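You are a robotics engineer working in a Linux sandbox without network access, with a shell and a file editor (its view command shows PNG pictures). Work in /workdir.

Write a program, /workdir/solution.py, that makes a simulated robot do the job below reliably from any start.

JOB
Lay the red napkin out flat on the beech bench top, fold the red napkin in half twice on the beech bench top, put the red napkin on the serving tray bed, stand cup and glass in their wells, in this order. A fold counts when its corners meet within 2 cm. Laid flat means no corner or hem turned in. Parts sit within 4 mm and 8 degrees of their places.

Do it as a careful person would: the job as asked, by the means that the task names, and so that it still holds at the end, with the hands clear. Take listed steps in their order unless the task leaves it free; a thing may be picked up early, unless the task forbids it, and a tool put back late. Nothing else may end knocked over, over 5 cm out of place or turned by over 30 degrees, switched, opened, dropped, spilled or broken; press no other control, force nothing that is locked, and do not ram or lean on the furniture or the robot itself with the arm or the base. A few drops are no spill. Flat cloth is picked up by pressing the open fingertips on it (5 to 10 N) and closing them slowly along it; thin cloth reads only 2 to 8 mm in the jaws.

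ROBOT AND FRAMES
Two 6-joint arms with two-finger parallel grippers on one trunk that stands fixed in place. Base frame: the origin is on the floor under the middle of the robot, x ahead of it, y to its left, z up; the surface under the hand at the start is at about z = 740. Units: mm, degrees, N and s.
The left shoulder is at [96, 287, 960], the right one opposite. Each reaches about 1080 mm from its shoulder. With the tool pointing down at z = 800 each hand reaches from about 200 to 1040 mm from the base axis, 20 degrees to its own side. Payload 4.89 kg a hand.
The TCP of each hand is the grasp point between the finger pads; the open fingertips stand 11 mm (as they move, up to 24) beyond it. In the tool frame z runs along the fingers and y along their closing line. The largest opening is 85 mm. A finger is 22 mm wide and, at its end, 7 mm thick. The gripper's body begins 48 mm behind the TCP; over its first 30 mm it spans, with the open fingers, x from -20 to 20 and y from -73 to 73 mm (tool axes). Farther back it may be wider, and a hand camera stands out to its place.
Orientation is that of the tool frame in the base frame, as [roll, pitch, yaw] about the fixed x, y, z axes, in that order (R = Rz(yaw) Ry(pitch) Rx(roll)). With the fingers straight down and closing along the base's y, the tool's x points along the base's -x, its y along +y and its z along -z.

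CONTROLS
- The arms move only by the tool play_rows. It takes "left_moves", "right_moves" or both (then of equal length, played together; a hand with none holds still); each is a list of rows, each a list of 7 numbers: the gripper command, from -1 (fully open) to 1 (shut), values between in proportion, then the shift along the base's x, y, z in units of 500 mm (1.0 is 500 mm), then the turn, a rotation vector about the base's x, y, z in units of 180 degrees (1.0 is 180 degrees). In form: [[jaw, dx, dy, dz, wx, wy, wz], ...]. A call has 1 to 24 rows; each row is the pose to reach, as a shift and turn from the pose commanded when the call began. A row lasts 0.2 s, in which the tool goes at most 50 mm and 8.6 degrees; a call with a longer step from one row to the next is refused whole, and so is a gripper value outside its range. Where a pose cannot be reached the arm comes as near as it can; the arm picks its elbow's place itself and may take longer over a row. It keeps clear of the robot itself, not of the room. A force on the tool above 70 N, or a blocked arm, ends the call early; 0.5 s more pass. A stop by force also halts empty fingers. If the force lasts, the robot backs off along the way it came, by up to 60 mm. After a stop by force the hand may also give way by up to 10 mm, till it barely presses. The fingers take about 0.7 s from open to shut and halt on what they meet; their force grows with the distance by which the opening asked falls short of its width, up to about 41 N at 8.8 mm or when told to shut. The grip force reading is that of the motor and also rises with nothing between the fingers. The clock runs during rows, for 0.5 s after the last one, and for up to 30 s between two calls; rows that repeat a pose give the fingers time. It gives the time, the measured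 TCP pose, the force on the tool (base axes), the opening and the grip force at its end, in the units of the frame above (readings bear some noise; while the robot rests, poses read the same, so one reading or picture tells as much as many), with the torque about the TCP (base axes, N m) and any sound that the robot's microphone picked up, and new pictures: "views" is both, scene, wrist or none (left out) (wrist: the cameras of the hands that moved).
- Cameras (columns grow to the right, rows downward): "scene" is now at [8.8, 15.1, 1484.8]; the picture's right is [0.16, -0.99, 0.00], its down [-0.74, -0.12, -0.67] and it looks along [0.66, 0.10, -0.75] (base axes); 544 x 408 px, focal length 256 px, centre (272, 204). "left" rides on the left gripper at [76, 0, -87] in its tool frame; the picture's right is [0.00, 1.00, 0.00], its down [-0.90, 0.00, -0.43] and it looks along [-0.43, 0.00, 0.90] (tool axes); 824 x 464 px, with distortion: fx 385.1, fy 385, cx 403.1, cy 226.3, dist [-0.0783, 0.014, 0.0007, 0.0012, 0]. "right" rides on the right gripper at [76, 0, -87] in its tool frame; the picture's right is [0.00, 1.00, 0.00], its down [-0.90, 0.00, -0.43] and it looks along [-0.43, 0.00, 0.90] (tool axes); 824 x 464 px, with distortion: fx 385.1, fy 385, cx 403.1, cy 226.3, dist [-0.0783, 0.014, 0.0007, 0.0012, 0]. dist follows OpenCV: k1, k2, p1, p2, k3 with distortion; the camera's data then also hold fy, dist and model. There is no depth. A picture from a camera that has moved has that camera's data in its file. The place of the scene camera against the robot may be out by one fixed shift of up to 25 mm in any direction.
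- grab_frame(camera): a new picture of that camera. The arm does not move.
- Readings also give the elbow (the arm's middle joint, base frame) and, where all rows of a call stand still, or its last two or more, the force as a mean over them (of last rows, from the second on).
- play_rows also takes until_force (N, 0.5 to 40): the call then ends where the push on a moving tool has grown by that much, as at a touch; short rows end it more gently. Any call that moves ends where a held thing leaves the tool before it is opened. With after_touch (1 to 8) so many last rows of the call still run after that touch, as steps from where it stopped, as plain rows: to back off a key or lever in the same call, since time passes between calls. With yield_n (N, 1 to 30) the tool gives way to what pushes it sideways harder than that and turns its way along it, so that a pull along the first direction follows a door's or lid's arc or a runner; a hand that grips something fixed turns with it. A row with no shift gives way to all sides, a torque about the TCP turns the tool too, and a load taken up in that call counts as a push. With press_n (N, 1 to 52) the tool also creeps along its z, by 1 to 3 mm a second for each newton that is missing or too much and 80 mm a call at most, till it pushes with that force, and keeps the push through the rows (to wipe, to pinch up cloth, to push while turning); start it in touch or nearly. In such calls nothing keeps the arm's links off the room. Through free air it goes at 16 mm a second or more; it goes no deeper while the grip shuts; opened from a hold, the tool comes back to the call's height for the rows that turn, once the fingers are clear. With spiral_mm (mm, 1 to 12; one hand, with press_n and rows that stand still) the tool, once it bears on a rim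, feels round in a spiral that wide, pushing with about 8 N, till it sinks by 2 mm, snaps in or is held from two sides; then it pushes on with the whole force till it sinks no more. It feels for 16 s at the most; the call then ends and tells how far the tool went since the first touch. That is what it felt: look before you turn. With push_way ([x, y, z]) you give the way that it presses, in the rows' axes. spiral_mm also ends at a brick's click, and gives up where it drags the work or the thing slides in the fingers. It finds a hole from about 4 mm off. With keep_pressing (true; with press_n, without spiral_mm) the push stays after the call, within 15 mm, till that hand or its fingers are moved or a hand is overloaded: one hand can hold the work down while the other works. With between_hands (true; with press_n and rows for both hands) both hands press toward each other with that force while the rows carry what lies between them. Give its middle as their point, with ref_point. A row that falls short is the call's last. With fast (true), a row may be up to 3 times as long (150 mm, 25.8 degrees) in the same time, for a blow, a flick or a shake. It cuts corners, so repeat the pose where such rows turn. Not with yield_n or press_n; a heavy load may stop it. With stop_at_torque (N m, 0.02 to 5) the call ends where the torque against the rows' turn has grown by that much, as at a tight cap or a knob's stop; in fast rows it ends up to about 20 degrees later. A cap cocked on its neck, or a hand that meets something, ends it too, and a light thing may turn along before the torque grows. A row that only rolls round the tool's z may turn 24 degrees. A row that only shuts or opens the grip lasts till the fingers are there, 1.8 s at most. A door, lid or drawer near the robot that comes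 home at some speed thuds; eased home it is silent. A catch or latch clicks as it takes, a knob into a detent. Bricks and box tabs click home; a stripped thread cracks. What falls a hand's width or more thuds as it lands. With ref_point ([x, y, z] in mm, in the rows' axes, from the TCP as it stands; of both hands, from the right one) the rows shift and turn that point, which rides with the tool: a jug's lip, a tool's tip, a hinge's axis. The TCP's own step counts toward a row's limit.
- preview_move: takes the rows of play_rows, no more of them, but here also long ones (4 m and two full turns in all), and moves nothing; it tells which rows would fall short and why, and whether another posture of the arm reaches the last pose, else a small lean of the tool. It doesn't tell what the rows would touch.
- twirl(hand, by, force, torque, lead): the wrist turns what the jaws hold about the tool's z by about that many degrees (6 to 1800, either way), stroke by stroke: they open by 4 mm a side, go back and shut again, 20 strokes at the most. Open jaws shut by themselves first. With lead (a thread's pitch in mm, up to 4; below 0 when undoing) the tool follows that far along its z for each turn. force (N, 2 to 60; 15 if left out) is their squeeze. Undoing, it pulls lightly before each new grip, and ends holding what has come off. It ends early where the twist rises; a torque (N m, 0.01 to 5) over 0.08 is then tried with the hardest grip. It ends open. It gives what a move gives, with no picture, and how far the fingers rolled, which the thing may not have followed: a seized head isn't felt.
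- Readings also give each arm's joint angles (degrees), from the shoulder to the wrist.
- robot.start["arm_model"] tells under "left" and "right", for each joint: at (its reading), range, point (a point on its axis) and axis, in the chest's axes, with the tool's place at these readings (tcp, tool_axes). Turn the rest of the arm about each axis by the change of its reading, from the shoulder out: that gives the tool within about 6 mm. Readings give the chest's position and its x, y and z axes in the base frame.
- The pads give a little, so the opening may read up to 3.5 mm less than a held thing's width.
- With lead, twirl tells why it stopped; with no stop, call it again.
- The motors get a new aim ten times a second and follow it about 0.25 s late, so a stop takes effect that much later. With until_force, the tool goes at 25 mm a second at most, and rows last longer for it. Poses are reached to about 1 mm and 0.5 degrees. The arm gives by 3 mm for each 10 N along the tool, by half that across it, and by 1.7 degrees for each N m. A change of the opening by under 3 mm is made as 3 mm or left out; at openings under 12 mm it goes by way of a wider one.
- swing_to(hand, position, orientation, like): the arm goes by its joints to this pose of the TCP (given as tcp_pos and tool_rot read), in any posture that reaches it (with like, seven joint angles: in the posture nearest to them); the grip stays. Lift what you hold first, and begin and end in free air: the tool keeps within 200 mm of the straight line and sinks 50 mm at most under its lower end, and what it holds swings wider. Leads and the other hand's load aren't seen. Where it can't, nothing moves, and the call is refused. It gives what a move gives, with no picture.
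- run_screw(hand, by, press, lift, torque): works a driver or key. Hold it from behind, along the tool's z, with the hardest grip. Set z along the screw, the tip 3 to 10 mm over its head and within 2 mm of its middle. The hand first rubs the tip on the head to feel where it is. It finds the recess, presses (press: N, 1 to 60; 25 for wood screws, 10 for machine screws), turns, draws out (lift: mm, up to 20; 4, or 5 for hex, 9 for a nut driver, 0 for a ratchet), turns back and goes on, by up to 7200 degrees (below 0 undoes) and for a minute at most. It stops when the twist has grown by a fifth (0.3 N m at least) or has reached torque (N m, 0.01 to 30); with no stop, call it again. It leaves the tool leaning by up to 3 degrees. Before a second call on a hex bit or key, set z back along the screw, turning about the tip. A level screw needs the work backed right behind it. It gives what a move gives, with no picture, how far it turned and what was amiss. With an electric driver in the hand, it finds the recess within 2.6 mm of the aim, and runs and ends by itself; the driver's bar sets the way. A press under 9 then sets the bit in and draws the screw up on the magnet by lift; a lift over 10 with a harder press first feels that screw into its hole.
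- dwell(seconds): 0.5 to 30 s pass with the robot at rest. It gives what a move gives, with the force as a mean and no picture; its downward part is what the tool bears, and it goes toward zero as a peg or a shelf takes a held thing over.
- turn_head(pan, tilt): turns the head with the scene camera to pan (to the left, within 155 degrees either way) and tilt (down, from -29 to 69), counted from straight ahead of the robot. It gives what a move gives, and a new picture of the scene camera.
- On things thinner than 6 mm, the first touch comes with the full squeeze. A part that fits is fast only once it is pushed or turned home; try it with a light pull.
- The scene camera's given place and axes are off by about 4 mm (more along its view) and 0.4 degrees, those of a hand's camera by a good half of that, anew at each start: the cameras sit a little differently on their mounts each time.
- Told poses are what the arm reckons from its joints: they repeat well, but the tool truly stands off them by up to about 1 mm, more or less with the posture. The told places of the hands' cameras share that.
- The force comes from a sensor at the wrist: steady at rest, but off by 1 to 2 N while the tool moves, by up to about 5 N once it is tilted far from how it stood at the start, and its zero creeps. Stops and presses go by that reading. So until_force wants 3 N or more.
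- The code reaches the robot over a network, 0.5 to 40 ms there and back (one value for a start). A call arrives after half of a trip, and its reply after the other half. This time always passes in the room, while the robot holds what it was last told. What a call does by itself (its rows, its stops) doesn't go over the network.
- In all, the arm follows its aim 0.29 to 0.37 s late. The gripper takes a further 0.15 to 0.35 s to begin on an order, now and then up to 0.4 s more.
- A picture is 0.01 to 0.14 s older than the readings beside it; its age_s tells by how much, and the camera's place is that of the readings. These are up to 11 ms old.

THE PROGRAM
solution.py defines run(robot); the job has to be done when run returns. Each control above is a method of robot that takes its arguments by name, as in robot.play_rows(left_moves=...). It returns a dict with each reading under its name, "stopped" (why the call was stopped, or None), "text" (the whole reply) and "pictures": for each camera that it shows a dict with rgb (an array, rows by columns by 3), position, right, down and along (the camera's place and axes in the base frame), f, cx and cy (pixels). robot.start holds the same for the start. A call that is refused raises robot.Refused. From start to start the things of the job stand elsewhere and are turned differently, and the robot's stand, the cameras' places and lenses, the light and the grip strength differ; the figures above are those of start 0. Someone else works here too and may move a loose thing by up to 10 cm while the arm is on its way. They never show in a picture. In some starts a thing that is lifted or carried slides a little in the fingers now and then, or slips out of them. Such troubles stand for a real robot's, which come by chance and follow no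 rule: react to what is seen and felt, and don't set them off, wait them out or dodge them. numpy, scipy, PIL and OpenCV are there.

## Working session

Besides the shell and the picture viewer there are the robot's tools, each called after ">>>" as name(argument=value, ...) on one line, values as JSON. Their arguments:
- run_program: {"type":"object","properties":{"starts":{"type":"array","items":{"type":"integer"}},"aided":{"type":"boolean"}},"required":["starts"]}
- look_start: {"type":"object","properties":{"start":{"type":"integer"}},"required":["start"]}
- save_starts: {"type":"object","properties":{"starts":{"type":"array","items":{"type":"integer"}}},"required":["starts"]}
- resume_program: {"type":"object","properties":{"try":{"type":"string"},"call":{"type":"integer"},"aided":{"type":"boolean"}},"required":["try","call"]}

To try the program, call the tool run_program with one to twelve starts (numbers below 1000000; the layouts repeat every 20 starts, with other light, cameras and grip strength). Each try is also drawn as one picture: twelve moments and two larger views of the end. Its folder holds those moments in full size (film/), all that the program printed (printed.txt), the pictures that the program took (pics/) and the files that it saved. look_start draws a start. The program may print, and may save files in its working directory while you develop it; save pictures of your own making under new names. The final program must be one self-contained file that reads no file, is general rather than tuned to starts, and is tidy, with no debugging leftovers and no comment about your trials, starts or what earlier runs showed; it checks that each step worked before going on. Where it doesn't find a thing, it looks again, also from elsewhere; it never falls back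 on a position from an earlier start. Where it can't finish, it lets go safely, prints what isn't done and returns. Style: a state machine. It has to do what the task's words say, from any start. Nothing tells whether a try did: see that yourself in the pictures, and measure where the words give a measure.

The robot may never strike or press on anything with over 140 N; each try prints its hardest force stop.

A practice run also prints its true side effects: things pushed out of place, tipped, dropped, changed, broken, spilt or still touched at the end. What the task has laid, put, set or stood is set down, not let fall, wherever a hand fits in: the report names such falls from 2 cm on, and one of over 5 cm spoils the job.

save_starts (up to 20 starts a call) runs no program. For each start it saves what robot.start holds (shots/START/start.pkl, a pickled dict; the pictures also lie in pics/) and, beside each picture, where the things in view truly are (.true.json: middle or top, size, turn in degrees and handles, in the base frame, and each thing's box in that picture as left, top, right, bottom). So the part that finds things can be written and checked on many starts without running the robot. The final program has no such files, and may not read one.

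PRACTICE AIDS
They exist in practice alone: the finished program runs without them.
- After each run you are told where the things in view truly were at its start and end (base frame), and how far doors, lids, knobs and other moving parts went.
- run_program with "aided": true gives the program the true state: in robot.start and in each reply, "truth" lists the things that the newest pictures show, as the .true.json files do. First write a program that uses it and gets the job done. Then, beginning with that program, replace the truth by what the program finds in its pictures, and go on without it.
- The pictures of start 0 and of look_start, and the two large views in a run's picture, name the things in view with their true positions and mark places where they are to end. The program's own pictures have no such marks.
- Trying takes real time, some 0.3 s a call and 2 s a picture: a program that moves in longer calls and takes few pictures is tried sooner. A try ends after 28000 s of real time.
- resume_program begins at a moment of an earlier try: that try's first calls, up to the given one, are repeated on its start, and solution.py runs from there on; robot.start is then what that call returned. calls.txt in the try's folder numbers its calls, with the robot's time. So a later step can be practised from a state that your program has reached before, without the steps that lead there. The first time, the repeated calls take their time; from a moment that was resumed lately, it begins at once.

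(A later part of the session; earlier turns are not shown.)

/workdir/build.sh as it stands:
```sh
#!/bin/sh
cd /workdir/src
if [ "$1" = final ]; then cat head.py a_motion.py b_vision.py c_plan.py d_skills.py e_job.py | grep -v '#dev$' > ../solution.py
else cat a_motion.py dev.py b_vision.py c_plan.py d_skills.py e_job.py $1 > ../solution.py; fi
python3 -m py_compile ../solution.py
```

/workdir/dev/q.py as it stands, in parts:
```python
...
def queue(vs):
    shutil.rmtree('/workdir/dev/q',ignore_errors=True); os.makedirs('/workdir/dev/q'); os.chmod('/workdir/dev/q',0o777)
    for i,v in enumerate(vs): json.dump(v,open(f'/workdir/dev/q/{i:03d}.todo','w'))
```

```bash
cd /workdir; cat src/e_job.py
```

```text
# ------------------------------------------------------------------ the state machine

class Job(Worker):
    """Each state is a method that does one step and returns the next state."""
    MOST_SETBACKS, MOST_STEPS, MOST_SECONDS = 14, 120, 2400

    def __init__(self, robot):
        super().__init__(robot)
        self.calibrated = set()
        self.surveys = self.picks = self.relays = self.mends = self.folds = self.nudges = 0
        self.swept = self.napkin_served = False
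        self.cloth = self.quad = self.doubling = self.strip_goal = self.page = None
        self.closed_corner = heading(0)

    def run(self, state):
        setbacks = 0
        for _ in range(self.MOST_STEPS):
            log('==', state.__name__, self.hands.reading['time_s'])  #dev
            if state.__name__ == V.get('stop') or self.hands.reading['time_s'] > V.get('limit', 2000) or setbacks > V.get('setbacks', 99): break  #dev
            try:
                state = state()
            except Setback as setback:
                print(f"{state.__name__}: {setback}")
                log('SETBACK', setback)  #dev
                setbacks += 1
                if isinstance(setback, Missed) and self.misses < 3:
                    state = state if any(self.hands.holding.values()) else self.look_at_napkin
                else:
                    state = self.recover
            if state is None or setbacks > self.MOST_SETBACKS or self.hands.reading["time_s"] > self.MOST_SECONDS:
                break
        self.finish()

    def finish(self):
        try:
            self.let_go()
            self.hands.travel(Hands.REST)
        except Setback as setback:
            print(f"finish: {setback}")
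        undone = [what for what, done in (
            ("fold the napkin twice", self.folds == 2), ("put the napkin on the tray", self.napkin_served),
            ("stand the cup in its well", self.cup.served), ("stand the glass in its well", self.glass.served))
            if not done]
        print("Not done: " + "; ".join(undone) if undone else "Done.")

    def recover(self):
        if "napkin" in self.hands.holding.values() and self.folds < 2:
            self.folds = 0
        self.misses = 0
        self.let_go()
        return self.survey

    def survey(self):
        """Looks over the whole bench with both hands, each time from other places, and finds everything on it."""
        hands, pictures = self.hands, []
        ahead, *sides = ((0, 450, -170), (30, 350, -230), (-20, 410, -100))[self.surveys % 3]
        self.surveys += 1
        for x, back in ((510 + ahead, 25), (630 + ahead, 0)):
            hands.travel({h: looking_down((x, y), 480, 0, back) for h, y in zip(HANDS, sides)})
            pictures += [hands.picture(h) for h in HANDS]
        bench = self.layout.bench if self.layout else Bench(pictures)
        Arm.walls = bench.high
        self.layout = Layout(bench, Tray.find(pictures, bench), (self.cup, self.glass))
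        self.cloth = Cloth(pictures, bench, bench.grid(3.0))
        self.napkin_xy = self.cloth.centre
        grid = bench.grid(1.5)
        points = grid.points()
        allowed = ((bench.depth(points) > 15) * (self.cloth.grid.sample(np.float32(self.cloth.mask), points) < 0.5)
                   * np.where(self.layout.tray.distance(points) < 0, 0.7, 1.0))
        for vessel in (self.cup, self.glass):
            if vessel.xy is None:
                vessel.xy = vessel.search(pictures, grid, allowed)
                if vessel.xy is None:
                    raise Setback(f"the {vessel.name} was not found")
                vessel.parked = False
                vessel.floor = 0.0 if self.layout.tray.distance(vessel.xy) > 0 else 10.0
            allowed *= np.linalg.norm(points - vessel.xy, axis=-1) > 45
        log('layout', bench.low, bench.high, self.layout.tray.centre, self.layout.tray.yaw, self.cup.xy, self.glass.xy, self.napkin_xy, self.layout.workplace())  #dev
        return self.prepare

    def prepare(self):
        """Calibrates each hand's camera once, and then goes on with whatever is still to do."""
        glass = self.glass
        if "left" not in self.calibrated:
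            try:
                self.locate_tray()
            except Setback:
                self.layout.tray = Tray(self.layout.tray.centre, self.layout.tray.yaw + 180)
                self.locate_tray()
            self.calibrate("left", self.layout.tray.at(glass.well), Tray.HEIGHT, glass.trace_well)
            self.calibrated.add("left")
        if "right" not in self.calibrated:
            near, glass.xy = glass.xy, None
            glass.xy = self.calibrate("right", near, glass.height, glass.trace)
            self.calibrated.add("right")
        if self.napkin_served:
            return self.serve_vessel
        return self.clear_workplace

    def clear_workplace(self):
        """Stands the cup and the glass aside, where the left hand can fetch them later."""
        in_the_way = [v for v in self.layout.vessels
                      if not v.parked and (v.floor > 0 or norm(v.xy - self.layout.workplace()) < 480)]
        for vessel in sorted(in_the_way, key=lambda v: norm(v.xy - Arm.base_of("left")[:2])):
            self.locate(vessel)
            for hand in HANDS:
                way = self.parking_way(hand, vessel, self.cloth)
                if way is not None:
                    self.move_vessel(hand, vessel, way, 0.0)
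                    vessel.parked = hand == "left"
                    return self.clear_workplace
        if in_the_way:
            raise Setback("no way to stand the cup and the glass aside")
        return self.look_at_napkin

    def look_at_napkin(self):
        if self.folds == 2 and self.layout.tray.distance(self.napkin_xy) < -40:
            return self.check_served
        return (self.inspect, self.check_first_fold, self.check_second_fold)[self.folds]

    # --- laying the napkin flat

    def inspect(self):
        """Decides from the napkin's outline whether it lies flat, and else how to get it so."""
        self.folds = 0
        self.cloth = self.see_napkin()
        quad = self.quad = Quad(self.cloth)
        share, shortest, bluntest = quad.area / NAPKIN ** 2, quad.sides.min(), quad.bluntness.max()
        log('quad share', round(share, 3), 'sides', quad.sides, 'diag', quad.diagonals, 'blunt', quad.bluntness, 'dents', quad.dents, 'corners', quad.corners.round().tolist())  #dev
        truth(self.hands, 'inspected')  #dev
        swept, self.swept = self.swept, False
        if share > 0.95 and quad.dents.max() < 24 and self.layout.room(quad.corners).min() > 0:
            slack = min(self.mends, 4)
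            if share > 0.98 - 0.004 * slack and shortest > NAPKIN - 18 - 3 * slack and bluntest < 7.5 + slack:
                return self.first_fold
            if bluntest > 7.5 and not swept:
                return self.smooth_corners
            self.mends += 1
        if share > 0.55 and self.relays < 6:
            return self.relay
        self.relays = 0
        return self.open_heap

    def open_heap(self):
        """Lifts the heap by the ends of one of its sides, first that with a loose flap, and lays it down."""
        cloth, tips = self.cloth, self.quad.tips
        flap = cloth.flap() if self.picks == 0 else None
        a, b = flap or max(zip(tips, np.roll(tips, -1, 0)), key=lambda ends: (
            min(norm(ends[0] - ends[1]), 330) - 100 * unit(np.mean(ends, axis=0) - cloth.centre) @ self.laid_toward))
        if norm(b - a) < (175 if flap else 205):
            return self.draw_out
        along = unit(b - a)
        inward = left_of(along) * np.sign(left_of(along) @ (cloth.centre - a))
        points = [cloth.border(end + way * 24 * along, inward) + 13 * inward for end, way in ((a, 1), (b, -1))]
        if flap:
            points[0] = a - 18 * cloth.outward(a)
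        upright = [grips for grips in pairs_of_grips(*points) if max(norm(p[4:]) for p in grips.values()) < 9]
        grips, plan = self.plan_pair(upright[:4], lambda grips: FROM_A_HEAP.plan(
            self.layout, grips, grips, [bearing(inward), bearing(-inward)], [0, 180]))
        if plan is None:
            shift, turn = self.layout.workplace() - cloth.centre, wrap(90 - bearing(along), 180)
            if norm(shift) < 40 and abs(turn) < 20:
                return self.draw_out
            self.slide(cloth.centre + 30 * unit(shift), shift, turn, self.layout.level(cloth.centre), cloth)
            return self.inspect
        log('heap ends', a, b, plan.centre, bearing(plan.forward), bearing(-inward))  #dev
        self.pinch(grips, 42, expected=cloth)
        self.picks += 1
        self.lay(plan, taut=NAPKIN - 15 if flap else None)
        self.release(HANDS, 46)
        return self.inspect

    def draw_out(self):
        """Lifts a small heap with one hand, a folded one by its open corner, and lays it down at full length."""
        cloth = self.cloth
        tip = cloth.outline[np.argmin(cloth.outline @ self.closed_corner)]
        outward = cloth.outward(tip)
        self.picks += 1
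        self.closed_corner = turned(self.closed_corner, 90)
        for h, grip in self.single_grips(tip - 30 * outward, left_of(outward)):
            start = {**Hands.REST, h: at_height(grip, HOVER)}
            plan = FROM_A_TIP.plan(self.layout, {h: grip}, start, None, [90, -90])
            if plan and self.hands.route(start) is not None:
                self.hands.travel(start)
                self.pinch({h: grip}, 40, expected=cloth)
                self.lay(plan)
                self.release([h], 46)
                self.laid_toward = np.zeros(2)
                return self.inspect
        raise Setback("no way to lift the napkin")

    def relay(self):
        """Takes the best hem, rather the one that trailed last, and lays the napkin down afresh, the same side up."""
        quad = self.quad
        flaws = quad.bluntness + np.roll(quad.bluntness, -1) + quad.dents / 2 + np.abs(quad.sides - NAPKIN) / 3
        flaws -= [20 * left_of(quad.along(k)) @ self.laid_toward for k in range(4)]

        def near_hem_in_reach(centre, forward):
            inward = heading(wrap(bearing(forward), 90))
            options = pairs_of_grips(*[centre - 175 * inward + way * 135 * left_of(inward) for way in (1, -1)])
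            return bool(options) and max(norm(p[4:]) for p in options[0].values()) < 9

        for k in np.argsort(flaws):
            options = hem_grips(quad, k, np.roll(np.maximum(quad.bluntness - 4, 0), -k))
            grips, plan = self.plan_pair(options, lambda grips: FROM_A_HEM.plan(
                self.layout, grips, grips, [bearing(quad.along(k)) - 90], [0, 180], near_hem_in_reach))
            if plan:
                log('relay side', k, flaws, plan.centre, bearing(plan.forward))  #dev
                self.pinch(grips, 40, expected=self.cloth)
                self.relays += 1
                self.lay(plan, taut=norm(grips["left"][:2] - grips["right"][:2]) + NAPKIN + 2 - quad.sides[k])
                self.release(HANDS, 40)
                return self.inspect
        return self.open_heap

    def smooth_corners(self):
        self.swept = True
        for corner in self.quad.corners[self.quad.bluntness > 7.5]:
            self.sweep(corner, unit(corner - self.quad.centre))
        return self.inspect

    # --- folding

    def first_fold(self):
        """Takes the near hem and doubles the napkin."""
        hands, quad = self.hands, self.quad
        self.doubling, self.strip_goal = plan_folds(self.layout)
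        near = int(np.argmax([left_of(quad.along(k))[0] for k in range(4)]))
        grips, feasible = self.plan_pair(hem_grips(quad, near), self.doubling.is_feasible)
        if not feasible:
            return self.relay
        log('F1 plan', self.doubling.hem, self.strip_goal.hand, self.strip_goal.near_open, grips)  #dev
        self.pinch(grips, 40, expected=self.cloth)
        lifting, drawing = self.doubling.drawing(grips)
        hands.move(ways_through(lifting), step=35.0)
        hands.call("dwell", seconds=1.5)
        self.check_cloth_held()
        truth(hands, 'hang')  #dev
        self.napkin_xy, self.laid_toward = self.doubling.hem + (NAPKIN / 4, 0), heading(0)
        hands.move(ways_through(drawing), step=25.0)
        self.check_cloth_held()
        truth(hands, 'drawn')  #dev
        corners = {h: self.see_corner(h, self.doubling.corners[h], (1, 0), (0, -SIDE[h])) for h in HANDS}
        landing = self.doubling.landing(hands.poses(), corners)
        hands.move(ways_through(landing[:-1]), step=20.0)
        hands.move(ways_through(landing[-1:]), step=12.0)
        self.check_cloth_held()
        hands.holding = {h: None for h in HANDS}
        hands.play({h: [shifted(p, up=z) for z in (0, 0, 0, 0, 20, 45)] for h, p in landing[-1].items()},
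                   {h: [12, 20, 30, 30, 30, 30] for h in HANDS})
        self.folds, self.nudges = 1, 0
        return self.check_first_fold

    def check_first_fold(self):
        """Layers that are out of line make the strip longer or wider. A good one goes to the bench's edge."""
        edge = self.layout.bench.low[0]
        self.cloth = self.see_napkin(height=380.0, cell=1.0)
        quad = Quad(self.cloth)
        strip = Strip.seen(self.strip_goal.hand, quad, edge)
        self.page = PageTurn(strip, edge)
        log('fold1 lengths', strip.lengths, 'widths', strip.widths, 'share', round(quad.area / NAPKIN ** 2, 3), 'blunt', quad.bluntness, 'dents', quad.dents, 'corners', strip.corners.round().tolist(), 'overhang', round(self.page.overhang), 'slant', round(bearing(strip.along)))  #dev
        truth(self.hands, 'FOLD1')  #dev
        if (np.abs(strip.lengths - NAPKIN - 4).max() > 22 or np.abs(strip.widths - NAPKIN / 2).max() > 15
                or self.nudges > 4):
            print("check_first_fold: the corners do not meet")
            return self.inspect
        if self.page.is_feasible():
            return self.take_corner
        self.nudges += 1
        self.push(strip.sliding(self.strip_goal)[0], 76.0, 14.0, expected=self.cloth)
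        self.napkin_xy = self.strip_goal.centre
        return self.check_first_fold

    def take_corner(self):
        """Slips one finger under the corner that hangs over the edge, and closes the other on it."""
        hands, page = self.hands, self.page
        hand, approach = page.hand, page.approach()
        hands.travel({hand: approach[0], page.helper: at_height(page.pinch, 100)}, gap=page.GAP)
        self.confirm(page.helper, self.cloth)
        self.nudges += 1
        hands.move({hand: approach[1:2]}, short=True)
        if hands.move({hand: approach[2:]}, step=6.0, short=True, until_force=8):
            self.layout.bench.low[0] -= 4
            hands.move({hand: [shifted(hands.pose(hand), (-6, 0)), page.jaws(55, -20), approach[0]]}, short=True)
            raise Missed("the fingers met the bench's edge")
        hands.picture(hand)  #dev
        hands.play({hand: [page.jaws(0, *step) for step in page.CLOSING]}, {hand: [gap for _, gap in page.CLOSING]})
        show(hands, 'pinched')  #dev
        if hands.gap(hand) < 1.0:
            hands.move({hand: [page.jaws(0, 5)] * 2 + approach[1::-1]}, gap=page.GAP, short=True)
            raise Missed("the fingers closed on nothing")
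        hands.holding[hand] = "napkin"
        truth(hands, 'corner')  #dev
        hands.move({hand: [page.held()[hand]]}, short=True)
        return self.second_fold

    def second_fold(self):
        """Pinches the fold with the other hand and turns the near half over onto the far one."""
        hands, page = self.hands, self.page
        self.pinch({page.helper: page.pinch}, 44, force=6.0)
        truth(hands, 'both')  #dev
        stances = page.turning(hands.poses())
        hands.move(ways_through(stances[:-1]), step=25.0, short=True)
        truth(hands, 'near')  #dev
        hands.picture(page.hand)  #dev
        drift = self.drift_of(page.helper, page.strip.far_fold, -page.strip.across, -page.strip.along)
        last = {h: shifted(p, drift) for h, p in stances[-1].items()}
        hands.move(ways_through([last]), step=12.0, short=True)
        truth(hands, 'down')  #dev
        self.check_cloth_held()
        hands.holding = {h: None for h in HANDS}
        leaving = page.leaving(last)
        hands.play(ways_through(leaving), {h: [12, 22] + [30] * (len(leaving) - 2) for h in HANDS})
        self.napkin_xy = page.strip.centre + NAPKIN / 4 * page.strip.along
        self.folds, self.nudges, self.closed_corner = 2, 0, unit(page.strip.across - page.strip.along)
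        return self.press_corner

    def drift_of(self, hand, corner, first, second):
        """How far this corner has been dragged since the napkin was last seen whole; nothing if it is hidden."""
        try:
            drift = self.see_corner(hand, corner, first, second) - self.cloth.corner(corner, first, second)
        except Setback:
            return np.zeros(2)
        log('  drift', drift)  #dev
        return drift * (norm(drift) < 25)

    def press_corner(self):
        """Presses the open corner down, where its layers tend to stand up."""
        self.see_square(0.0)
        tip = self.quad.tips[np.argmin(self.quad.corners @ self.closed_corner)]
        for h, grip in self.single_grips(tip + 17 * self.closed_corner, self.closed_corner)[:1]:
            self.press({h: grip}, 8.0, 4.0, self.cloth, force=10.0)
            self.hands.move({h: [at_height(grip, HOVER)]}, short=True)
        return self.check_second_fold

    def see_square(self, level):
        """Looks at the folded napkin and tells whether it is a square no larger than its layers in line make it."""
        self.cloth = self.see_napkin(height=320.0, cell=1.0, level=level + 3)
        quad = self.quad = Quad(self.cloth)
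        log('fold2 sides', quad.sides, 'share', round(quad.area / NAPKIN ** 2, 3), 'blunt', quad.bluntness, 'dents', quad.dents, 'corners', quad.corners.round().tolist())  #dev
        truth(self.hands, 'SERVED' if level else 'FOLD2')  #dev
        return np.abs(quad.sides - NAPKIN / 2).max() < V.get('tol', 35)

    def check_second_fold(self):
        if self.see_square(0.0):
            return self.serve_napkin
        print("check_second_fold: the corners do not meet")
        return self.inspect

    # --- serving

    def serve_napkin(self):
        """Draws the folded napkin onto the tray's bed by its closed corner, once that points toward the tray."""
        hands, quad = self.hands, self.quad
        self.locate_tray()
        k = int(np.argmax(quad.corners @ self.closed_corner))
        facing = unit(quad.corner(k) - quad.centre)
        spot = quad.tips[k] - V.get('tin', 22) * facing
        grip, way = plan_tow(self.layout, spot, quad.centre, V.get('most_turn', 130))
        if grip is None:
            centre, direction = tow_start(self.layout, quad.centre, bearing(facing))
            turn = wrap(direction - bearing(facing))
            log('pre-turn', centre - quad.centre, turn)  #dev
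            self.slide(quad.centre, centre - quad.centre, turn, 4.0, self.cloth)
            self.closed_corner = heading(direction)
            return self.check_second_fold
        log('tow', len(way), 'turn', round(way[-1][3] - grip[3]))  #dev
        hands.travel({**Hands.REST, "left": at_height(grip, Hands.TRAVEL_HEIGHT)})
        self.pinch({"left": grip}, V.get("top", 56), expected=self.cloth)
        try:
            hands.move({"left": way}, step=25.0)
        finally:
            self.closed_corner = turned(facing, hands.pose("left")[3] - grip[3])
        self.check_cloth_held()
        self.release(["left"], 56)
        self.napkin_xy = self.layout.tray.at(Tray.BED)
        return self.check_served

    def check_served(self):
        """The napkin has to lie, still folded, within the bed's rims."""
        if not self.see_square(Tray.FLOOR):
            print("check_served: the napkin has come undone")
            return self.inspect
        tray = self.layout.tray
        beyond = np.abs((self.cloth.outline - tray.at(Tray.BED)) @ tray.axes.T).max() - Tray.BED_HALF
        off = self.cloth.centre - tray.at(Tray.BED); log('served off', off, 'along/left', np.array([off @ self.closed_corner, off @ left_of(self.closed_corner)]), 'turn', round(wrap(cv2.minAreaRect(np.float32(self.cloth.outline))[2] - tray.yaw, 90), 1), 'beyond', round(beyond))  #dev
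        if beyond > 2 + 4 * self.nudges:
            self.nudges += 1
            return self.serve_napkin
        self.napkin_served = True
        return self.serve_vessel

    def serve_vessel(self):
        """Stands the cup, and then the glass, in its well."""
        vessel = next((v for v in (self.cup, self.glass) if not v.served), None)
        if vessel is None:
            return None
        if vessel.floor == 0:
            self.locate_tray()
        well = self.layout.tray.at(vessel.well)
        self.locate(vessel, ["left"])
        way = self.carry_way("left", vessel, well, self.cloth)
        if way is None:
            raise Setback(f"no way to carry the {vessel.name}")
        self.move_vessel("left", vessel, way, Tray.FLOOR)
        self.locate(vessel, ["left"])
        log('vessel off', vessel.xy - well)  #dev
        vessel.served = norm(vessel.xy - well) < 3
        return self.serve_vessel


def run(robot):
    V.update(variant())  #dev
    job = Job(robot)
    job.run(job.survey)
```

```bash
cd /workdir; ./build.sh; cd dev; python3 -c "from q import queue; queue([dict(limit=800,setbacks=4)]*6+[dict(limit=800,setbacks=4,top=48,tin=17)]*6)"; ls q
```

```text
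000.todo
001.todo
002.todo
003.todo
004.todo
005.todo
006.todo
007.todo
008.todo
009.todo
010.todo
011.todo
```

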